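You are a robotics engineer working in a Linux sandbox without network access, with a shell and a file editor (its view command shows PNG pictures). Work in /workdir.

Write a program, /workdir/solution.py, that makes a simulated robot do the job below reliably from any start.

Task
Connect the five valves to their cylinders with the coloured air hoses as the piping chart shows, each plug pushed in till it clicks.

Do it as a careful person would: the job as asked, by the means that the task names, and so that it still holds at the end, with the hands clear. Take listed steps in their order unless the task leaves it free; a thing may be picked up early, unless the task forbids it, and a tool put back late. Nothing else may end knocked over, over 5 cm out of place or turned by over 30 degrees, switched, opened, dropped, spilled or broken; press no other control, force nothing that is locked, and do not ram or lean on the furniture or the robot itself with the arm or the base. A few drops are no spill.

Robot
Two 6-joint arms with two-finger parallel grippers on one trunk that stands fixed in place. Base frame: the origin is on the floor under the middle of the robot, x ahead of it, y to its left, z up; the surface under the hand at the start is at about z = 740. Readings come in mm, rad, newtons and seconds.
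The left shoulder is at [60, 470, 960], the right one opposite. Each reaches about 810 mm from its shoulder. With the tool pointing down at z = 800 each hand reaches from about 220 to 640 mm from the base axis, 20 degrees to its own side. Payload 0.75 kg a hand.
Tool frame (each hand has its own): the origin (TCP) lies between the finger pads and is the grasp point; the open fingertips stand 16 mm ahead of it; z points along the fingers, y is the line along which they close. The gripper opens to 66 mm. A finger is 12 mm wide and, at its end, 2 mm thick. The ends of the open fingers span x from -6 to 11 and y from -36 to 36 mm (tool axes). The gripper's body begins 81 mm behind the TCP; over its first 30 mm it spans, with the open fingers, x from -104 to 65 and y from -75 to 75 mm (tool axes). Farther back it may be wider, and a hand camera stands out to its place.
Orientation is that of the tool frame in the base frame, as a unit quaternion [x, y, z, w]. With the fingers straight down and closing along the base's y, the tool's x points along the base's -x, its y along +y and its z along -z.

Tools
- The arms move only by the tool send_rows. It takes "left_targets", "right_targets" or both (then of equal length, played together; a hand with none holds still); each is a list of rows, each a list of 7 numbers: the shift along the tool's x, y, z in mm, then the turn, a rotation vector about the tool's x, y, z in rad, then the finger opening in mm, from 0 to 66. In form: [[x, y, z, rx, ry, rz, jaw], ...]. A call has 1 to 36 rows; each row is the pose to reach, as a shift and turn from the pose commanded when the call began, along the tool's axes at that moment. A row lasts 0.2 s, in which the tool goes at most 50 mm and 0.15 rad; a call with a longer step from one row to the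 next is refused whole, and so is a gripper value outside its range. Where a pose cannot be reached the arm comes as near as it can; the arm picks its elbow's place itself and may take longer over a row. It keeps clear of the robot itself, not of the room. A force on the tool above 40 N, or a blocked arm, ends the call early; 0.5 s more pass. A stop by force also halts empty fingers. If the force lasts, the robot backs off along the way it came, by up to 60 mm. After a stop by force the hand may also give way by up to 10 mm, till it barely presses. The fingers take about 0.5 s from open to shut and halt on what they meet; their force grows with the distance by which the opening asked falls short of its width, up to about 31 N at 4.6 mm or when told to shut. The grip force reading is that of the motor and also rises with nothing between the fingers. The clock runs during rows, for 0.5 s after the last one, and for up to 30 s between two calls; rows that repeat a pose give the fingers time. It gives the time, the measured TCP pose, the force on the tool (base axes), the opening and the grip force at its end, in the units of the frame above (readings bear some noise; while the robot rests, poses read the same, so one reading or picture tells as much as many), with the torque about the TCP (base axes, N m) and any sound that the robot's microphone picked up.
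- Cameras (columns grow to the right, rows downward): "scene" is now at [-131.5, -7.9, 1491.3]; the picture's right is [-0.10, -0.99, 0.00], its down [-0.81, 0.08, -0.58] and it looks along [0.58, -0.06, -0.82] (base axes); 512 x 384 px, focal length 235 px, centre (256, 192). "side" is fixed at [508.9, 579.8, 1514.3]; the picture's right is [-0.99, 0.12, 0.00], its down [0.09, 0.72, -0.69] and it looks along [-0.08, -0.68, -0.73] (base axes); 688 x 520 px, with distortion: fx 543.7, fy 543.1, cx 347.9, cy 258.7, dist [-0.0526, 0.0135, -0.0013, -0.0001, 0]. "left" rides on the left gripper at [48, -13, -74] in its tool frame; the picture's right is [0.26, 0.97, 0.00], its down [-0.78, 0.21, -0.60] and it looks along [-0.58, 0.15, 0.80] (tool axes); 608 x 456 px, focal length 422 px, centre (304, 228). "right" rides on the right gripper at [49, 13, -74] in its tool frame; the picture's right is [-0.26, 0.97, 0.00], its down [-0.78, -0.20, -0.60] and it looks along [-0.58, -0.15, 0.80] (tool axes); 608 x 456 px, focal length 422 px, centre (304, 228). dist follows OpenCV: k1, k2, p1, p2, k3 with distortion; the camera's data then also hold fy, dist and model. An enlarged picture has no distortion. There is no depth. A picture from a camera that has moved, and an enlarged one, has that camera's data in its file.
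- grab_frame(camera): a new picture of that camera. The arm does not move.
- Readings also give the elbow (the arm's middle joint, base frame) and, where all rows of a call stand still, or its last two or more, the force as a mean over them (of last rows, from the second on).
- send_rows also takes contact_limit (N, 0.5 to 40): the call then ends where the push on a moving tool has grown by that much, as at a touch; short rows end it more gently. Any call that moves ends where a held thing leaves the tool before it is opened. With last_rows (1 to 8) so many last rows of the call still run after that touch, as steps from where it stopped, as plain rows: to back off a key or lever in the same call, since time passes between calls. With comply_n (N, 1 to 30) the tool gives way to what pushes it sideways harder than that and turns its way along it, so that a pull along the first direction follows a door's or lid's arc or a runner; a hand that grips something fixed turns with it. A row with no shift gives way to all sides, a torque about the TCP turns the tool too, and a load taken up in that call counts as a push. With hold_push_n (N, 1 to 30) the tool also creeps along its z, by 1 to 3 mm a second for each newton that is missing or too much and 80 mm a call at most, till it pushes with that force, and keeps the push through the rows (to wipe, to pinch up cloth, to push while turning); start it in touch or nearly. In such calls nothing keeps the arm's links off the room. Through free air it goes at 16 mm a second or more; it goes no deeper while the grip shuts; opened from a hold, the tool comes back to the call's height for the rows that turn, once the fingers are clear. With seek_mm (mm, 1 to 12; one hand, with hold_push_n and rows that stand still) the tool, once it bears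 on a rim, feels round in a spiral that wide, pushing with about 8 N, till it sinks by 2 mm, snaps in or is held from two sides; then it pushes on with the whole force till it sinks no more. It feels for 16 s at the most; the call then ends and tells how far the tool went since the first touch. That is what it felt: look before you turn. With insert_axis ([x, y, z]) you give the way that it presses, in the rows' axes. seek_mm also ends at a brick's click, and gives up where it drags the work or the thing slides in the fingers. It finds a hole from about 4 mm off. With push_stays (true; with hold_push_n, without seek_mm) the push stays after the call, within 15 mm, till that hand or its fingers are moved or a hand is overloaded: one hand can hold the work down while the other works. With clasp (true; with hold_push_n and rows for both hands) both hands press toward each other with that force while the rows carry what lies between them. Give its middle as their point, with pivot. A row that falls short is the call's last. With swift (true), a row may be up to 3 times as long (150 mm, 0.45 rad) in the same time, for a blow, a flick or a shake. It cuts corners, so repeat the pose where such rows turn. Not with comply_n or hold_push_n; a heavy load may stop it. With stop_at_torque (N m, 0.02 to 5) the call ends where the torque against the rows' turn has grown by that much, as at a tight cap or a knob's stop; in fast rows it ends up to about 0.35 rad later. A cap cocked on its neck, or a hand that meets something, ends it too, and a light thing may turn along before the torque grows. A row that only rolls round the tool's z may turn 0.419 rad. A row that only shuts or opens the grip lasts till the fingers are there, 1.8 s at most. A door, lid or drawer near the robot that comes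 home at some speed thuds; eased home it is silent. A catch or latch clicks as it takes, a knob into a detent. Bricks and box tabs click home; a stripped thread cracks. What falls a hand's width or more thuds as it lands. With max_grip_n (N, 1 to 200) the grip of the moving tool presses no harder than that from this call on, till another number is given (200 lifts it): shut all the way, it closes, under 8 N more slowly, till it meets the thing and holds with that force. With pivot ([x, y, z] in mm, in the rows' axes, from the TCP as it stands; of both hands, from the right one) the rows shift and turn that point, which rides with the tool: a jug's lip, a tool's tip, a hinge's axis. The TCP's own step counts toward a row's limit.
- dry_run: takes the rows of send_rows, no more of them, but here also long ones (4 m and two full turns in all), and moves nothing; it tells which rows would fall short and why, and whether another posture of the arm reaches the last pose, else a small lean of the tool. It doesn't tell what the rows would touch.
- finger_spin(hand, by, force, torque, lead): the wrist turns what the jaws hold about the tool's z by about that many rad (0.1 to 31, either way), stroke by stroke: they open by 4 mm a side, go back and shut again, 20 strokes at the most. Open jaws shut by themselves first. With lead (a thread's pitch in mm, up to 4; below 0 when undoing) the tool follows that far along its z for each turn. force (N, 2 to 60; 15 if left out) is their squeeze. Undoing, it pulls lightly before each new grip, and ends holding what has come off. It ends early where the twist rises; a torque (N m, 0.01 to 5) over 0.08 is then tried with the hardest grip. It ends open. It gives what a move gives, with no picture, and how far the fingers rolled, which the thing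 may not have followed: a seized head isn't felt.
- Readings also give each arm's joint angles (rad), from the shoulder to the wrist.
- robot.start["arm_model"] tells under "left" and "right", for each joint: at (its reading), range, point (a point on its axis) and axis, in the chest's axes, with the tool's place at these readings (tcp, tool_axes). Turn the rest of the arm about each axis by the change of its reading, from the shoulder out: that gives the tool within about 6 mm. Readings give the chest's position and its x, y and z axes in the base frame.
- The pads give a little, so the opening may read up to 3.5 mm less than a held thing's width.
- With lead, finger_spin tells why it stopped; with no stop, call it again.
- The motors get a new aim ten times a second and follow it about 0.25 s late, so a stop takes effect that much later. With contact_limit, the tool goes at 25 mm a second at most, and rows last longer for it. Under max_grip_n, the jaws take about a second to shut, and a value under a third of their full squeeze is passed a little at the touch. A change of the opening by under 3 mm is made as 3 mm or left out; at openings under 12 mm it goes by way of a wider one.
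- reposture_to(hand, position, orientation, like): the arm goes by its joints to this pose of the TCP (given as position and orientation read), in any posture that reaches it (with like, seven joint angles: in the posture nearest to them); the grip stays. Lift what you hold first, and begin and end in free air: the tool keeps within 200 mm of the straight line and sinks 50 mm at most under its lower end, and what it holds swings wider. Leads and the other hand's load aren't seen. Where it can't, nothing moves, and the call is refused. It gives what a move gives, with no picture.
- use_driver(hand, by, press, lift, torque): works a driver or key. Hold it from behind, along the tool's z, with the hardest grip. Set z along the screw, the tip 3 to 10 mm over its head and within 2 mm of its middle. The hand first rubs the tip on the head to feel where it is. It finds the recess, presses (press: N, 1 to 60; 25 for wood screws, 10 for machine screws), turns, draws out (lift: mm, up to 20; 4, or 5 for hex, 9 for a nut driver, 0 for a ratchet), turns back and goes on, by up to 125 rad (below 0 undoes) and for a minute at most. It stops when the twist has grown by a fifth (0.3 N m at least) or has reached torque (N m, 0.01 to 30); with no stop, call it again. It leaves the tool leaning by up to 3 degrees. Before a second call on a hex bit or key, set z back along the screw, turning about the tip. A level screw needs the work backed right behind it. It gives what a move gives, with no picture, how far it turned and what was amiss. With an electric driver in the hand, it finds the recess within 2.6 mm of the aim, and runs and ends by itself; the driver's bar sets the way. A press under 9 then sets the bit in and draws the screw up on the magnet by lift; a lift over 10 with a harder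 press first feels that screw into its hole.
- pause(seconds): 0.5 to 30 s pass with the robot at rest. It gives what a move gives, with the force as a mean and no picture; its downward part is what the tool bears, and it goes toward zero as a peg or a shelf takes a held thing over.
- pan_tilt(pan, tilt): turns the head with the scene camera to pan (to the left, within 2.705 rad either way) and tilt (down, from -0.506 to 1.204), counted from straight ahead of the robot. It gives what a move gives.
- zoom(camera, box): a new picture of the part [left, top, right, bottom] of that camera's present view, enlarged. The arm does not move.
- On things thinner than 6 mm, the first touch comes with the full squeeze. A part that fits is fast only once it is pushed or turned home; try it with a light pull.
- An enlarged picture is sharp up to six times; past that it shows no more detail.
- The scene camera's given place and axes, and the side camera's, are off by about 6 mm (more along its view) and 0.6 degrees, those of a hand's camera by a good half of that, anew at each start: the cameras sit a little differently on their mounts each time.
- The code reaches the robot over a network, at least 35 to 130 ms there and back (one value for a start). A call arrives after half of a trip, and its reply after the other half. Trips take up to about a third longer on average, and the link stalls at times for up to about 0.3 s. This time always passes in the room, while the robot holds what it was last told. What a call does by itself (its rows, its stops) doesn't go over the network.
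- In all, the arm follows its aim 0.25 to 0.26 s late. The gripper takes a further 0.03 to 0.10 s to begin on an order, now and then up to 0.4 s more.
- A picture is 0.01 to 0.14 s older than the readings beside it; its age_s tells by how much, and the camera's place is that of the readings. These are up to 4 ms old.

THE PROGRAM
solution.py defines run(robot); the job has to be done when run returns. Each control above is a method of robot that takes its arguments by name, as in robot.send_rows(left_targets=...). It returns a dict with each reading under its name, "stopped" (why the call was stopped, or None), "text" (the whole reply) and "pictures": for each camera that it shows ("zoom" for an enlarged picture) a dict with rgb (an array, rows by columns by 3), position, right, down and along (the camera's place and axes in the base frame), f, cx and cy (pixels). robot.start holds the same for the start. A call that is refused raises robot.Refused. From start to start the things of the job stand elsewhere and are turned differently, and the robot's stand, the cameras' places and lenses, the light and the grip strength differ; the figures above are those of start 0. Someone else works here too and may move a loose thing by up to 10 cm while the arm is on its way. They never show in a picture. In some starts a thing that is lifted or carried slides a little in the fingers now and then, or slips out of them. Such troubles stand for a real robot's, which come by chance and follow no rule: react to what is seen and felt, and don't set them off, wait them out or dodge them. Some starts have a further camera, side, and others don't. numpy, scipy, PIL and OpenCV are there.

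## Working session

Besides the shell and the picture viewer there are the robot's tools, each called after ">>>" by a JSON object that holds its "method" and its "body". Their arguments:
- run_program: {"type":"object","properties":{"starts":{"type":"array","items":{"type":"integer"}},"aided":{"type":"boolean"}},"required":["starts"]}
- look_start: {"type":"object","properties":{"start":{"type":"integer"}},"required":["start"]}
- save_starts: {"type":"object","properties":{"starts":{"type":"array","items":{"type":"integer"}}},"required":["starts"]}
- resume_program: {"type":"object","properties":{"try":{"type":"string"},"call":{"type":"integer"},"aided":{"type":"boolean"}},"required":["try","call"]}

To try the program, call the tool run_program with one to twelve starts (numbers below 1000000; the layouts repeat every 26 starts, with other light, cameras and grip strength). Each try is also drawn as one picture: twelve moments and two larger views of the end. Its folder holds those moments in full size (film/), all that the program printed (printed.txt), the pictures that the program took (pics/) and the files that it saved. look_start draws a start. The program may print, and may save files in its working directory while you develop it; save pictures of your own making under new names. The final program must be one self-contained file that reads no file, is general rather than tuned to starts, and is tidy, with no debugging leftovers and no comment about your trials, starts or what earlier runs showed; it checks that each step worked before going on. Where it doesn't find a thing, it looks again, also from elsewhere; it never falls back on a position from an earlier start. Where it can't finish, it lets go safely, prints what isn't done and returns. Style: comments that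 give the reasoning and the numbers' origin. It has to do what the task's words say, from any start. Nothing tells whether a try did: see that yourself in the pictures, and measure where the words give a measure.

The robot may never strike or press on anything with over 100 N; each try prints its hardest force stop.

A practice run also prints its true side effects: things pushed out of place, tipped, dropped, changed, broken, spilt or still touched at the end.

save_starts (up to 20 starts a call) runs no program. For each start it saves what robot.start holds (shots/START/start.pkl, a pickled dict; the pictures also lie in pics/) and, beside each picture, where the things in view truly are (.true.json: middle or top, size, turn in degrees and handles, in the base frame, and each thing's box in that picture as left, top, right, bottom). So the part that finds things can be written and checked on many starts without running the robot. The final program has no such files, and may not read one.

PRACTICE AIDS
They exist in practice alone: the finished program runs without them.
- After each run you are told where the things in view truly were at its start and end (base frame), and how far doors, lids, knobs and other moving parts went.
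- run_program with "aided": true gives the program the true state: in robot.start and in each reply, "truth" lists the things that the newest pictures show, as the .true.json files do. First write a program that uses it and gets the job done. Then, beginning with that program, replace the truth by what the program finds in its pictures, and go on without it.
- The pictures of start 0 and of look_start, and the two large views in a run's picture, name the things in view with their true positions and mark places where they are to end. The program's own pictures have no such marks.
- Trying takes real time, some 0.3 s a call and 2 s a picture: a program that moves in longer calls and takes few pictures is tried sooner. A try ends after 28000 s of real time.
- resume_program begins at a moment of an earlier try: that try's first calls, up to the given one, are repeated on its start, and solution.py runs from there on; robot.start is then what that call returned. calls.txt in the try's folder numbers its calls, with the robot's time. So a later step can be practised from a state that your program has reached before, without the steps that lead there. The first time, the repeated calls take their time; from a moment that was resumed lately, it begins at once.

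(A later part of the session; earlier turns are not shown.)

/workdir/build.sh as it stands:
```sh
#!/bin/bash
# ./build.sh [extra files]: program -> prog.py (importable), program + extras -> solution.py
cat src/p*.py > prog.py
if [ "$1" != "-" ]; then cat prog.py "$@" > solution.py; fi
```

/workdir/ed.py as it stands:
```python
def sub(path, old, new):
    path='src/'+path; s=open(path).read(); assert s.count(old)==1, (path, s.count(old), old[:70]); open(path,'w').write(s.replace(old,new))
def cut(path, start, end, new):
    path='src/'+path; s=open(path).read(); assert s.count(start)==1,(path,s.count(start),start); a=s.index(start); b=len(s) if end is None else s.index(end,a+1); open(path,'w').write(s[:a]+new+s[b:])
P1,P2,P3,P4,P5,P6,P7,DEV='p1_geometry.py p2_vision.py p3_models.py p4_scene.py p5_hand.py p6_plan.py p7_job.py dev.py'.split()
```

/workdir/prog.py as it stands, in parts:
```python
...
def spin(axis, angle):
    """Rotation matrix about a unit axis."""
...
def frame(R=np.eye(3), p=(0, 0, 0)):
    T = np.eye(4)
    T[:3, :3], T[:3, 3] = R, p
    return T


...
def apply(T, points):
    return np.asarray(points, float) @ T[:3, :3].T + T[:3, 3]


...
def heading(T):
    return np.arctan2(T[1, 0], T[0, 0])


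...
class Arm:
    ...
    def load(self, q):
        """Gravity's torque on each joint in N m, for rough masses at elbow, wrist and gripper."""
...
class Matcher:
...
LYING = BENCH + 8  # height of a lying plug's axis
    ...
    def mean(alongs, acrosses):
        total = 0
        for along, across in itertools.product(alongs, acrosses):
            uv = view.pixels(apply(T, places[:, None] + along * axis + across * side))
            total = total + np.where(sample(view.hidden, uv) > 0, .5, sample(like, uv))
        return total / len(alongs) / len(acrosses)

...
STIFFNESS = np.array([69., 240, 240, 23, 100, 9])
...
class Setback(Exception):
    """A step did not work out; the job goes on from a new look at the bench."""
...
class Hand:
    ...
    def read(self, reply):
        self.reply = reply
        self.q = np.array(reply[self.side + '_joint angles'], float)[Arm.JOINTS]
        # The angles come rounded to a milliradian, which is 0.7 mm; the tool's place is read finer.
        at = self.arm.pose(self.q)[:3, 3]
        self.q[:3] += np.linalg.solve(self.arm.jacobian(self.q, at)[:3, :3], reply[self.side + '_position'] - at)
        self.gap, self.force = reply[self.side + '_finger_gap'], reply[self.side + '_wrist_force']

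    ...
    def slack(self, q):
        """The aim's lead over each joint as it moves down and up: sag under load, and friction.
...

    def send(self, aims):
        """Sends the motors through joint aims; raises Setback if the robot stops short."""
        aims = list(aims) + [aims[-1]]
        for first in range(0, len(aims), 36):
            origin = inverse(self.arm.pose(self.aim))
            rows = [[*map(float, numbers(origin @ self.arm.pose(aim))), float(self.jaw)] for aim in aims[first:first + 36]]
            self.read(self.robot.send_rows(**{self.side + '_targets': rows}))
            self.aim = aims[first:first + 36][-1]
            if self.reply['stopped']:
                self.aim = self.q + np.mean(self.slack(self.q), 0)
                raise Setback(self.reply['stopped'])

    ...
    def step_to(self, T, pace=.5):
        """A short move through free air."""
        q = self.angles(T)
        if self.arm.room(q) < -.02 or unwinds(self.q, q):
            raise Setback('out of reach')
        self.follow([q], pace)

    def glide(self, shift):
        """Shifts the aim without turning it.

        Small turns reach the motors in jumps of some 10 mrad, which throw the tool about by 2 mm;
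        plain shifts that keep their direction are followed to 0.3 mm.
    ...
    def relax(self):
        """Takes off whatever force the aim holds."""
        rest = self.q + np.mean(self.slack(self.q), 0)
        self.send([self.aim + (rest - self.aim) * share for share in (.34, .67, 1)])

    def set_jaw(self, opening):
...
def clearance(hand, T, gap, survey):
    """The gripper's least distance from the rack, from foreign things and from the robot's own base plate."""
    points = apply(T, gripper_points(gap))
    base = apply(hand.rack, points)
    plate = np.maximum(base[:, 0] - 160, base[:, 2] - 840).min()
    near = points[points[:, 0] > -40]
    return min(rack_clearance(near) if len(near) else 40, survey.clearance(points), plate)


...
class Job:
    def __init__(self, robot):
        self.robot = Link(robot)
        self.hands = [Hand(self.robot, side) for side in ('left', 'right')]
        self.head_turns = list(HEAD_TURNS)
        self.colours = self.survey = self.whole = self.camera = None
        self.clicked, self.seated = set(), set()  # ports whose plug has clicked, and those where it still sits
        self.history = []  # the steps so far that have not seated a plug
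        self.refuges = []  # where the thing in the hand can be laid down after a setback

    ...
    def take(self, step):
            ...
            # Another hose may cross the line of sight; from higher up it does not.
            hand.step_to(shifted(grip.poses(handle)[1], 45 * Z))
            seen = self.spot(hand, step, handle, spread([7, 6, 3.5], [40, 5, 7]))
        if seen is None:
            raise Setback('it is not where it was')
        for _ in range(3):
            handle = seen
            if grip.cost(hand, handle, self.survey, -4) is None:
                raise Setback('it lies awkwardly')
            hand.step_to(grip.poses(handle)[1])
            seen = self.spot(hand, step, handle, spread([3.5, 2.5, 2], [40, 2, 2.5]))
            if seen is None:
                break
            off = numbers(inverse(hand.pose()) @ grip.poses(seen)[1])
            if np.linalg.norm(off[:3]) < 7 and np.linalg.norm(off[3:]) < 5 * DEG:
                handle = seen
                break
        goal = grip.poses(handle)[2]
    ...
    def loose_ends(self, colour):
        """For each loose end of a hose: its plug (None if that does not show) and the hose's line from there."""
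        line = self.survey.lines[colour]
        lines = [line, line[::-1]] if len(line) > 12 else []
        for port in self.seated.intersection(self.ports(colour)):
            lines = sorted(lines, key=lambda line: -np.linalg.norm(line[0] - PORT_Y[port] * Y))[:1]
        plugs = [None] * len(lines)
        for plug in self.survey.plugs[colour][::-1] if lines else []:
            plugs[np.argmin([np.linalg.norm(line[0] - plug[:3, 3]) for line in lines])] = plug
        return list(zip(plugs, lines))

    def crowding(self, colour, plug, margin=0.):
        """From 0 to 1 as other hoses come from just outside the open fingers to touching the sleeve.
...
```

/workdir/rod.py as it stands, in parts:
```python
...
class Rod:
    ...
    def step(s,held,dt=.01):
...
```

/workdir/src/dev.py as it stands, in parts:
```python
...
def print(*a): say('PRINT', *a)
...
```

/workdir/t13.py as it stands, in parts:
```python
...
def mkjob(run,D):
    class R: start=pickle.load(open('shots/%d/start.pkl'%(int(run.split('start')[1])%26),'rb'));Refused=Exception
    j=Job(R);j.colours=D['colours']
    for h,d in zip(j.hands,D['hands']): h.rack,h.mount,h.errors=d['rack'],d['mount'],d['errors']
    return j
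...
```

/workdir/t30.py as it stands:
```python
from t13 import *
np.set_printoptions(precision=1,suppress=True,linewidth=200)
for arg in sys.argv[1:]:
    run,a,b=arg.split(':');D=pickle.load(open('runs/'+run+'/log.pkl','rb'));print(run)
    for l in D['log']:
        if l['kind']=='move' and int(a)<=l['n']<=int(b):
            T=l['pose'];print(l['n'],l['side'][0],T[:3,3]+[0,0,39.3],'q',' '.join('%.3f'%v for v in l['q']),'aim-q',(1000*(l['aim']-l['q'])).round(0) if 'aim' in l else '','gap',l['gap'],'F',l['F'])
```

```bash
cd /workdir && ./sum.sh runs/028_start{13,14,16,17,18,19}; python3 t30.py 028_start16:468:470 028_start16:478:484 028_start16:492:499 028_start16:512:517 | cut -c1-140
```

```text
== runs/028_start13
31 L red A [-115 90] 105 l0 r0 cr 0.11 c110 LAY [-193 250] 105 
51 L yellow C [-93 205] 96 l20 r0 cr 0.00 c176 LAY [-115 285] 96 
73 L yellow C [-117 286] 98 l40 r0 cr 0.00 c29 PLUG far [-150 340] + OK
123 L yellow L2 [-139 322] 65 l40 r0 cr 0.00 c-200 PLUG x + OK
181 L red A [-196 258] 112 l40 r0 cr 0.00 c144 PLUG far [-130 354] + OK
230 L red L1 [-192 404] 66 l40 r18 cr 0.88 c-65 LAY [-141 364] 66 
251 L red L1 [-182 394] 75 l40 r12 cr 1.00 c-58 PLUG + OK
294 R green E [-145 -225] -90 l40 r0 cr 0.00 c142 PLUG far [-150 -424] + OK
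342 R green L4 [-164 -416] -72 l40 r0 cr 0.00 c-200 PLUG + OK
382 R black D [-222 -316] -90 l40 r0 cr 0.00 c212 PLUG far [-150 -382] + OK
431 R black LIFT [-159 -374] -70 l40 r0 cr 0.00 c-192 PLUG + OK
472 R blue B [-264 -195] -90 l40 r0 cr 0.00 c285 PLUG far [-150 -298] x x + OK
558 R blue L3 [-225 -288] -90 l40 r0 cr 0.00 c-200 PLUG + OK
== runs/028_start14
31 L yellow C [-26 223] 90 l0 r36 back cr 0.00 c-40 LAY [-115 263] 90 
53 L yellow C [-115 263] 93 l40 r0 cr 0.00 c223 PLUG far [-150 340] x + OK
121 L yellow L2 [-177 329] 79 l40 r0 cr 0.00 c-200 PLUG + OK
162 L red A [-129 198] 93 l40 r-24 cr 0.00 c192 PLUG far [-130 354] + OK
212 L red L1 [-194 403] 76 l40 r12 cr 0.00 c-186 PLUG + OK
253 R black D [-118 -125] -95 l0 r0 BARE cr 0.00 c214 LAY [-141 -205] -95 
275 R black D [-152 -284] -93 l40 r0 cr 0.00 c2 PLUG far [-150 -382] + OK
323 R black LIFT [-172 -365] -74 l40 r0 cr 0.00 c-192 PLUG + OK
362 R green E [-88 -343] -81 l40 r0 cr 0.00 c134 PLUG far [-150 -424] + OK
411 R green L4 [-176 -412] -71 l40 r0 cr 0.00 c-192 PLUG + OK
451 R blue B [-203 -104] -76 l0 r0 BARE cr 0.00 c365 LAY [-219 -184] -76 
471 R blue B [-193 -265] -69 l40 r0 cr 0.00 c156 PLUG far [-185 -293] x + OK
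537 R blue L3 [-207 -292] -84 l40 r0 cr 0.00 c-200 PLUG + OK
== runs/028_start16
31 L red A [-33 245] 92 l0 r36 back cr 0.00 c-31 LAY [-115 245] 92 
53 L red A [-111 246] 97 l40 r-12 cr 0.00 c5 PLUG far [-130 354] + OK
104 L red L1 [-207 402] 84 l40 r0 cr 0.00 c-191 PLUG + OK
145 R green E [-148 -296] -87 l40 r0 cr 0.00 c160 PLUG far [-150 -424] + OK
192 R green L4 [-180 -410] -75 l40 r0 cr 0.00 c-192 PLUG x x + OK
268 L yellow C [-89 163] 97 l0 r0 cr 0.00 c171 LAY [-115 283] 97 
288 L yellow C [-115 284] 103 l40 r0 cr 0.00 c75 PLUG far [-150 340] + OK
338 L yellow L2 [-187 326] 79 l40 r0 cr 0.00 c-200 PLUG + OK
378 R black D [-191 -242] -86 l40 r0 cr 0.00 c199 PLUG far [-150 -382] + OK
425 R black LIFT [-169 -370] -73 l40 r0 cr 0.00 c-192 PLUG + OK
467 R blue B [-228 -309] -85 l40 r0 cr 0.00 c243 !something is in the way of a finger
489 R blue B [-228 -309] -85 l20 r0 cr 0.00 c171 !something is in the way of a finger
506 R blue B [-255 143] 95 l40 r12 cr 0.00 c184 PLUG far [-150 -298] x x + OK
588 R blue L3 [-172 -296] -73 l40 r0 cr 0.00 c-200 PLUG x + OK
== runs/028_start17
31 L yellow C [-26 156] 85 l0 r36 back cr 0.00 c29 LAY [-115 196] 85 
53 L yellow C [-114 195] 90 l40 r-24 cr 0.00 c63 PLUG far [-150 340] + OK
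103 L yellow L2 [-161 335] 72 l40 r0 cr 0.00 c-200 PLUG + OK
143 L red A [-138 124] 96 l0 r0 cr 0.00 c220 LAY [-167 204] 96 
164 L red A [-170 205] 103 l40 r-12 cr 0.00 c75 PLUG far [-130 354] + OK
212 L red L1 [-175 409] 70 l40 r24 cr 0.00 c-166 PLUG + OK
253 R green E [-43 -359] -82 l40 r24 cr 0.00 c139 PLUG far [-150 -424] + OK
304 R green L4 [-199 -410] -74 l40 r0 cr 0.00 c-196 PLUG + OK
346 R black D [-209 -212] -87 l40 r0 cr 0.00 c227 PLUG far [-150 -382] x + OK
413 R black LIFT [-188 -373] -75 l40 r0 cr 0.00 c-192 PLUG + OK
454 R blue B [-240 -272] -86 l40 r0 cr 0.00 c283 PLUG far [-150 -298] x + OK
520 R blue L3 [-177 -294] -77 l40 r0 cr 0.00 c-200 PLUG + OK
== runs/028_start18
31 L red A [-139 133] 94 l0 r0 cr 0.00 c235 LAY [-141 293] 94 
51 L red A [-143 294] 95 l40 r0 cr 0.00 c46 PLUG far [-130 354] + OK
98 L red L1 [-199 388] 80 l40 r0 cr 1.00 c-79 LAY [-167 348] 80 
119 L red L1 [-195 376] 77 l40 r0 cr 1.00 c-70 PLUG + OK
160 R black D [-36 -243] -69 l40 r18 cr 0.00 c199 LAY [-115 -163] -69 
182 R yellow L2 [-78 -333] -95 l40 r12 cr 0.00 c181 PLUG far [-185 -170] x x + OK
266 R yellow C [-211 -161] -84 l40 r0 cr 0.86 c-89 PLUG + OK
307 R black D [-119 -162] -78 l40 r0 cr 0.00 c242 PLUG far [-150 -382] + OK
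355 R black LIFT [-171 -374] -73 l40 r0 cr 0.00 c-194 PLUG x x + OK
431 R green E [-209 -205] -99 l40 r0 cr 0.00 c189 PLUG far [-150 -424] + OK
481 R green L4 [-171 -415] -74 l40 r0 cr 0.00 c-200 PLUG x + OK
548 R blue B [-242 -167] -93 l40 r-12 cr 0.00 c257 PLUG far [-150 -298] + OK
595 R blue L3 [-169 -293] -72 l40 r0 cr 0.00 c-200 PLUG + OK
== runs/028_start19
31 L yellow C [-37 328] 93 l0 r0 cr 0.00 c-67 LAY [-115 328] 93 
51 L yellow C [-118 327] 90 l40 r0 cr 0.00 c30 PLUG far [-185 335] x + OK
117 L yellow L2 [-202 324] 84 l40 r0 cr 0.00 c-200 PLUG x + OK
176 R green E [-276 -116] -126 l40 r-24 cr 0.00 c222 PLUG far [-150 -424] + OK
227 R green L4 [-177 -412] -76 l40 r0 cr 0.00 c-192 PLUG + OK
266 L red A [-124 115] 89 l0 r0 cr 0.00 c231 LAY [-167 195] 89 
286 L red A [-171 196] 105 l20 r0 cr 0.00 c105 LAY [-219 236] 105 
306 L red A [-219 237] 115 l40 r0 cr 0.00 c68 PLUG far [-130 354] x x + OK
389 L red L1 [-198 407] 78 l40 r12 cr 0.97 c-48 PLUG + OK
430 R blue B [-220 -260] -79 l40 r0 cr 0.00 c277 PLUG far [-150 -298] + OK
477 R blue L3 [-190 -294] -81 l40 r0 cr 0.00 c-200 PLUG + OK
516 R black D [-255 -323] -99 l40 r0 cr 0.00 c228 PLUG far [-150 -382] + OK
564 R black LIFT [-162 -376] -72 l40 r0 cr 0.00 c-192 PLUG + OK
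028_start16
468 r [-233.9 -238.8   74.8] q 0.987 0.365 2.191 -0.377 1.168 2.733 aim-q [ 4. 10. -9. -2.  2.  9.] gap 40.3 F [0.7, 0.6, 2.4]
470 r [-229.1 -268.4   52.3] q 0.926 0.402 2.271 -0.445 1.058 2.768 aim-q [-40.  20.  44. -39. -66.  21.] gap 27.4 F [1.3, 1.3, 2.6]
028_start16
478 r [-229.6 -270.    51.6] q 0.923 0.403 2.274 -0.445 1.056 2.768 aim-q [-128.  168.  106. -208. -258.  140.] gap 27.4 F [0.7, 0.8, 2.2]
479 r [-229.7 -270.1   51.7] q 0.923 0.403 2.275 -0.445 1.056 2.768 aim-q [-204.  303.  120. -388. -374.  280.] gap 27.4 F [0.2, 0.5, 2.6]
480 r [-229.8 -270.3   51.6] q 0.922 0.403 2.275 -0.445 1.056 2.768 aim-q [-204.  303.  120. -388. -374.  280.] gap 19.2 F [-2.1, -1.3, 3.8]
481 r [-229.8 -270.3   51.6] q 0.922 0.403 2.275 -0.445 1.056 2.768 aim-q [ -290.   442.   110.  -616.  -448. -5826.] gap 19.2 F [-1.5, -1.0
482 r [-229.9 -270.5   51.5] q 0.922 0.404 2.275 -0.445 1.056 2.768 aim-q [ -290.   442.   110.  -616.  -448. -5826.] gap 27.4 F [-0.7, -0.4
028_start16
492 r [-227.1 -291.9   39.2] q 0.705 0.225 2.480 -0.391 0.672 2.562 aim-q [ -2. -10.   8.  -1.  -5.  -2.] gap 27.4 F [1.0, 1.5, 4.2]
494 r [-227.2 -296.8   32.5] q 0.689 0.245 2.493 -0.414 0.639 2.569 aim-q [-10.  -4.  14. -14. -19.   3.] gap 27.4 F [1.2, 1.3, 3.8]
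495 r [-228.3 -297.7   32. ] q 0.689 0.246 2.497 -0.414 0.637 2.573 aim-q [ -8.  22.   6. -27. -33.  20.] gap 27.4 F [0.8, 2.0, 2.6]
496 r [-228.5 -297.8   31.9] q 0.688 0.245 2.498 -0.414 0.635 2.573 aim-q [-14.  70.   6. -64. -76.  55.] gap 27.4 F [1.3, 2.1, 1.2]
497 r [-228.6 -297.9   31.8] q 0.688 0.246 2.498 -0.414 0.635 2.573 aim-q [ -21.  133.    3. -117. -130.  110.] gap 27.4 F [1.8, 1.2, 2.6]
498 r [-228.7 -298.5   31.2] q 0.686 0.249 2.498 -0.414 0.635 2.571 aim-q [ -19.  130.    3. -117. -130.  112.] gap 19.2 F [0.2, 0.2, 1.6]
499 r [-228.8 -298.5   31.2] q 0.687 0.249 2.498 -0.414 0.635 2.571 aim-q [ -25.  186.   -4. -169. -172.  165.] gap 19.2 F [-0.5, 1.4, 2.0]
028_start16
512 r [-251.1  131.7   28.6] q 1.060 0.733 1.693 1.393 0.475 -1.681 aim-q [ 2. -8. -5. -4. -1.  7.] gap 27.4 F [0.3, -1.5, 2.9]
513 r [-252.3  132.1   22.8] q 1.062 0.747 1.694 1.429 0.471 -1.719 aim-q [-0. -9.  1. -2. -0.  2.] gap 27.4 F [0.6, -0.4, 2.4]
514 r [-252.3  132.    20.7] q 1.061 0.752 1.697 1.456 0.469 -1.749 aim-q [-3. -7.  4. -3.  2.  1.] gap 27.4 F [1.7, 0.1, 4.9]
515 r [-252.2  131.6   20.3] q 1.061 0.753 1.698 1.456 0.469 -1.742 aim-q [-2. -7.  3. -3.  2. -6.] gap 13.7 F [-0.1, -0.5, 5.3]
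516 r [-252.4  131.2   62. ] q 1.061 0.650 1.712 1.297 0.490 -1.553 aim-q [ -2. -36.   2.  -1.   6.  -4.] gap 13.7 F [3.7, 8.0, -6.3]
```

```bash
cd /workdir && python3 t30.py 028_start16:482:488 028_start22:562:569 | cut -c1-140; cp solution.py keep_solution.py; cat > solution.py <<'E'
import numpy as np
def run(robot):
    def show(r): print(r['stopped'], r['right_position'], r['right_wrist_force']); print([l for l in r['text'].split('\n') if not l.startswith(('left','right','chest','head','time'))]); print([k for k in r if not k.startswith(('left','right'))])
    print(robot.start['right_position'])
    for z in (40,10,10,-15,-15):
        show(robot.send_rows(right_targets=[[0,0,z*k/3,0,0,0,40] for k in (1,2,3,3)]))
E
```

```text
028_start16
482 r [-229.9 -270.5   51.5] q 0.922 0.404 2.275 -0.445 1.056 2.768 aim-q [ -290.   442.   110.  -616.  -448. -5826.] gap 27.4 F [-0.7, -0.4
485 r [-230.2 -270.7   51.7] q 0.923 0.404 2.275 -0.445 1.059 2.803 aim-q [  28. -177.   20.   47.  132.  -94.] gap 27.4 F [-0.6, -1.8, 1.4]
486 r [-155.8 -353.2  254.1] q 0.151 -0.367 2.168 -0.002 1.168 -0.023 aim-q [ -9. -10. -22.  11.  16. -14.] gap 27.4 F [-5.4, -0.8, -2.7]
028_start22
562 r [-229.5 -148.5   47.9] q 1.122 0.594 1.869 -0.379 1.286 2.710 aim-q [-115.  139.  200. -156. -335.  117.] gap 27.3 F [-0.1, 0.0, 2.0]
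563 r [-229.4 -148.9   47.3] q 1.122 0.597 1.869 -0.380 1.286 2.712 aim-q [-115.  137.  200. -155. -335.  115.] gap 19.2 F [-1.6, -2.6, 2.3]
564 r [-229.3 -149.    47.2] q 1.122 0.598 1.867 -0.380 1.288 2.712 aim-q [-161.  216.  234. -240. -439.  180.] gap 19.2 F [-2.3, -1.7, 2.2]
565 r [-229.1 -149.4   46.8] q 1.123 0.600 1.868 -0.384 1.288 2.714 aim-q [-162.  215.  233. -236. -439.  178.] gap 27.3 F [-1.6, -3.4, 2.7]
566 r [-250.6  -52.   197.4] q 1.247 0.558 1.340 -0.312 1.887 2.609 aim-q [-100. -103.  546.  -48. -493.   77.] gap 27.3 F [0.6, 2.1, -4.7]
567 r [-157.6 -347.   259.7] q 0.148 -0.377 2.162 0.017 1.178 -0.037 aim-q [ -8. -13. -15.  -8.   6.  -1.] gap 27.3 F [0.2, 0.1, -4.9]
```

>>> {"method": "resume_program", "body": {"try": "028_start22", "call": 551}}

```text
start 22: the program ran to its end; ended at 881 s after 5 calls; force stops 0; side effects: none; picture: runs/029_start22/film.png
truly, at the start (base frame, mm): red air hose middle [364.0, -206.0, 745.0]; red hose plug middle [360.0, 21.0, 748.0], turned -180.0 degrees; red hose plug middle [369.0, -432.0, 748.0], turned -180.0 degrees; blue air hose middle [267.0, -37.0, 745.0]; blue hose plug middle [279.0, 189.0, 748.0], turned -3.0 degrees; blue hose plug middle [254.0, -263.0, 748.0], turned 176.0 degrees; yellow air hose middle [414.0, -135.0, 746.0]; yellow hose plug middle [466.0, 85.0, 748.0], turned -28.0 degrees; yellow hose plug middle [383.0, -359.0, 747.0], turned 174.0 degrees; black air hose middle [284.0, -99.0, 745.0]; black hose plug middle [290.0, 127.0, 748.0], turned 178.0 degrees; black hose plug middle [277.0, -326.0, 748.0], turned 178.0 degrees; green air hose middle [428.0, 33.0, 745.0]; green hose plug middle [406.0, 258.0, 748.0], turned 7.0 degrees; green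 hose plug middle [449.0, -192.0, 748.0], turned 177.0 degrees
truly, at the end (base frame, mm): red air hose middle [367.0, 84.0, 761.0]; red hose plug middle [481.0, 4.0, 780.0], turned -30.0 degrees; blue air hose middle [244.0, -40.0, 745.0]; blue hose plug middle [247.0, 186.0, 747.0], turned 179.0 degrees; blue hose plug middle [264.0, -266.0, 747.0], turned 9.0 degrees; yellow air hose middle [367.0, 9.0, 764.0]; yellow hose plug middle [481.0, -80.0, 780.0], turned 88.0 degrees; yellow hose plug middle [481.0, 85.0, 780.0], turned -93.0 degrees; black air hose middle [379.0, -245.0, 761.0]; black hose plug middle [481.0, -375.0, 780.0], turned 88.0 degrees; black hose plug middle [481.0, -122.0, 780.0], turned 92.0 degrees; green air hose middle [365.0, -238.0, 762.0]; green hose plug middle [481.0, -310.0, 780.0], turned 91.0 degrees; green hose plug middle [481.0, -164.0, 780.0], turned 91.0 degrees; red tape gun middle [408.0, 377.0, 769.0], turned 5.0 degrees; brown carton back bottom flap middle [293.0, 610.0, 751.0], turned to 0.0 degrees (shut 90.0, open 0.0)
truly, parts that move: brown carton back bottom flap turns from 90 (shut) to 0 (open) degrees: 0 at the start, 0 to 0 on the way, 0 at the end
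[247.0, -196.8, 813.4]
None [251.7, -213.3, 786.8] [1.0, 2.4, 2.5]
[]
['stopped', 'text', 'time_s', 'chest position', 'chest axes', 'head pan, tilt', 'pictures']
None [251.3, -214.0, 786.5] [0.6, 2.0, 3.6]
[]
['stopped', 'text', 'time_s', 'chest position', 'chest axes', 'head pan, tilt', 'pictures']
None [251.3, -214.2, 786.4] [1.2, 2.5, 2.6]
[]
['stopped', 'text', 'time_s', 'chest position', 'chest axes', 'head pan, tilt', 'pictures']
None [249.1, -211.5, 792.6] [-1.3, -4.9, -2.1]
[]
['stopped', 'text', 'time_s', 'chest position', 'chest axes', 'head pan, tilt', 'pictures']
None [247.1, -203.9, 801.3] [-0.5, -1.6, -4.8]
[]
['stopped', 'text', 'time_s', 'chest position', 'chest axes', 'head pan, tilt', 'pictures']
```

```bash
cd /workdir && cp keep_solution.py solution.py && python3 - <<'E'
from ed import *
sub(P6,"""    plate = np.maximum(base[:, 0] - 160, base[:, 2] - 840).min()
""","""    plate = np.maximum(base[:, 0] - 175, base[:, 2] - 843).min()  # the robot lets it come no nearer than this
""")
sub(P5,"""            raise Setback('out of reach')
        self.send([aim])
""","""            raise Setback('out of reach')
        self.send([aim])
        # The stiff joints would lag this far only under some 40 N. So the robot has cut the move short unasked.
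        if abs(self.aim - self.rest())[STIFFNESS > 80].max() > .04:
            self.aim = self.rest()
            raise Setback('the arm falls short')
""")
sub(P5,"""                self.aim = self.q + np.mean(self.slack(self.q), 0)
""","""                self.aim = self.rest()
""")
sub(P5,"""        rest = self.q + np.mean(self.slack(self.q), 0)
        self.send([self.aim + (rest - self.aim) * share for share in (.34, .67, 1)])
""","""        self.send([self.aim + (self.rest() - self.aim) * share for share in (.34, .67, 1)])
""")
sub(P5,"""    def send(self, aims):""","""    def rest(self):
        \"\"\"The aim that holds the arm where it is.\"\"\"
        return self.q + np.mean(self.slack(self.q), 0)

    def send(self, aims):""")
sub(P7,"""                raise Setback('it lies awkwardly')
""","""                truly = frame(spin(Z, heading(handle)), (*handle[:2, 3], LYING))
                self.misjudged.append((step.handle, truly))
                raise Setback('it lies awkwardly')
""")
sub(P7,"""        self.refuges = []  # where""","""        self.misjudged = []  # plugs as the head's camera placed them, and as a hand's camera then found them
        self.refuges = []  # where""")
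sub(P7,"""        for plug in self.survey.plugs[colour][::-1] if lines else []:
""","""        for plug in self.survey.plugs[colour][::-1] if lines else []:
            for guess, truly in self.misjudged:
                if np.linalg.norm(apply(guess, 30 * X) - apply(plug, 30 * X)) < 5:
                    plug = truly
""")
E
./build.sh src/dev.py; cat > t36.py <<'E'
from t13 import *
import glob
np.set_printoptions(precision=0,suppress=True,linewidth=200)
# largest lag of the stiff joints after small (glide-like) moves
rows=[]
for run in sorted(glob.glob('runs/028_start*')):
    D=pickle.load(open(run+'/log.pkl','rb'));j=mkjob(run,D)
    T=[int(m.group(1)) for m in __import__('re').finditer(r'\[(\d+) \d+s\] TAKE',open(run+'/dev.txt').read())]
    for l in D['log']:
        if l['kind']!='move' or not any(n+5<l['n']<n+11 for n in T) or l['pose'][2,3]>-10: continue
        h=j.hands[l['side']=='right'];lag=abs(l['aim']-l['q']-np.mean(h.slack(l['q']),0))[[1,2,4]].max()
        rows.append((lag,run[5:],l['n'],np.linalg.norm(l['F'])))
rows.sort(reverse=True)
for r in rows[:14]: print('%.3f %s %d F %.0f'%r)
E
python3 t36.py; for r in 16 22 18; do python3 t13.py runs/028_start$r 2>&1 | tail -5 | cut -c1-150; done
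```

```text
0.031 028_start17 63 F 14
0.030 028_start23 438 F 8
0.029 028_start22 297 F 10
0.028 028_start23 436 F 2
0.028 028_start23 437 F 3
0.027 028_start16 63 F 6
0.026 028_start21 433 F 25
0.026 028_start17 61 F 6
0.025 028_start17 62 F 3
0.025 028_start13 189 F 13
0.025 028_start15 298 F 7
0.025 028_start13 190 F 13
0.025 028_start16 296 F 3
0.025 028_start13 37 F 15
467 blue VALVE B right cost 255 [-228. -310.] -85 lean 40 roll -12   far [-150. -298.] 0.2s
489 blue VALVE B right cost 255 [-228. -310.] -85 lean 40 roll -12   far [-150. -298.] 0.2s
506 blue VALVE B right cost 255 [-228. -310.] -85 lean 40 roll -12   far [-150. -298.] 0.2s
588 blue LANE 3 right cost -200 [-173. -297.] -73 lean 40 roll 0    0.0s
648 None 0.0s
550 blue VALVE B right cost 282 [-226. -187.] -79 lean 40 roll -24   far [-150. -298.] 0.2s
570 blue VALVE B right cost 280 [-226. -187.] -79 lean 40 roll -24   far [-150. -298.] 0.2s
590 blue VALVE B right cost 227 [-194. -268.] -80 lean 40 roll 0   far [-150. -298.] 0.2s
637 blue LANE 3 right cost -200 [-175. -298.] -77 lean 40 roll 0    0.0s
677 None 0.0s
431 green VALVE E right cost 190 [-210. -206.] -99 lean 40 roll 0   far [-150. -424.] 0.3s
481 green LANE 4 right cost -200 [-171. -415.] -74 lean 40 roll 0    0.2s
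548 blue VALVE B right cost 269 [-242. -166.] -93 lean 40 roll -24   far [-150. -298.] 0.2s
595 blue LANE 3 right cost -200 [-169. -294.] -72 lean 40 roll 0    0.0s
636 None 0.0s
```

```bash
cd /workdir && python3 - <<'E'
from ed import *
sub(P5,"[STIFFNESS > 80].max() > .04:","[STIFFNESS > 80].max() > .05:")
E
./build.sh src/dev.py; python3 -c "import solution"; ls runs | sed 's/.*start//' | sort -nu | tr '\n' ' '
```

```text
0 1 2 3 4 5 6 7 8 9 10 11 12 13 14 15 16 17 18 19 20 21 22 23 24 
```

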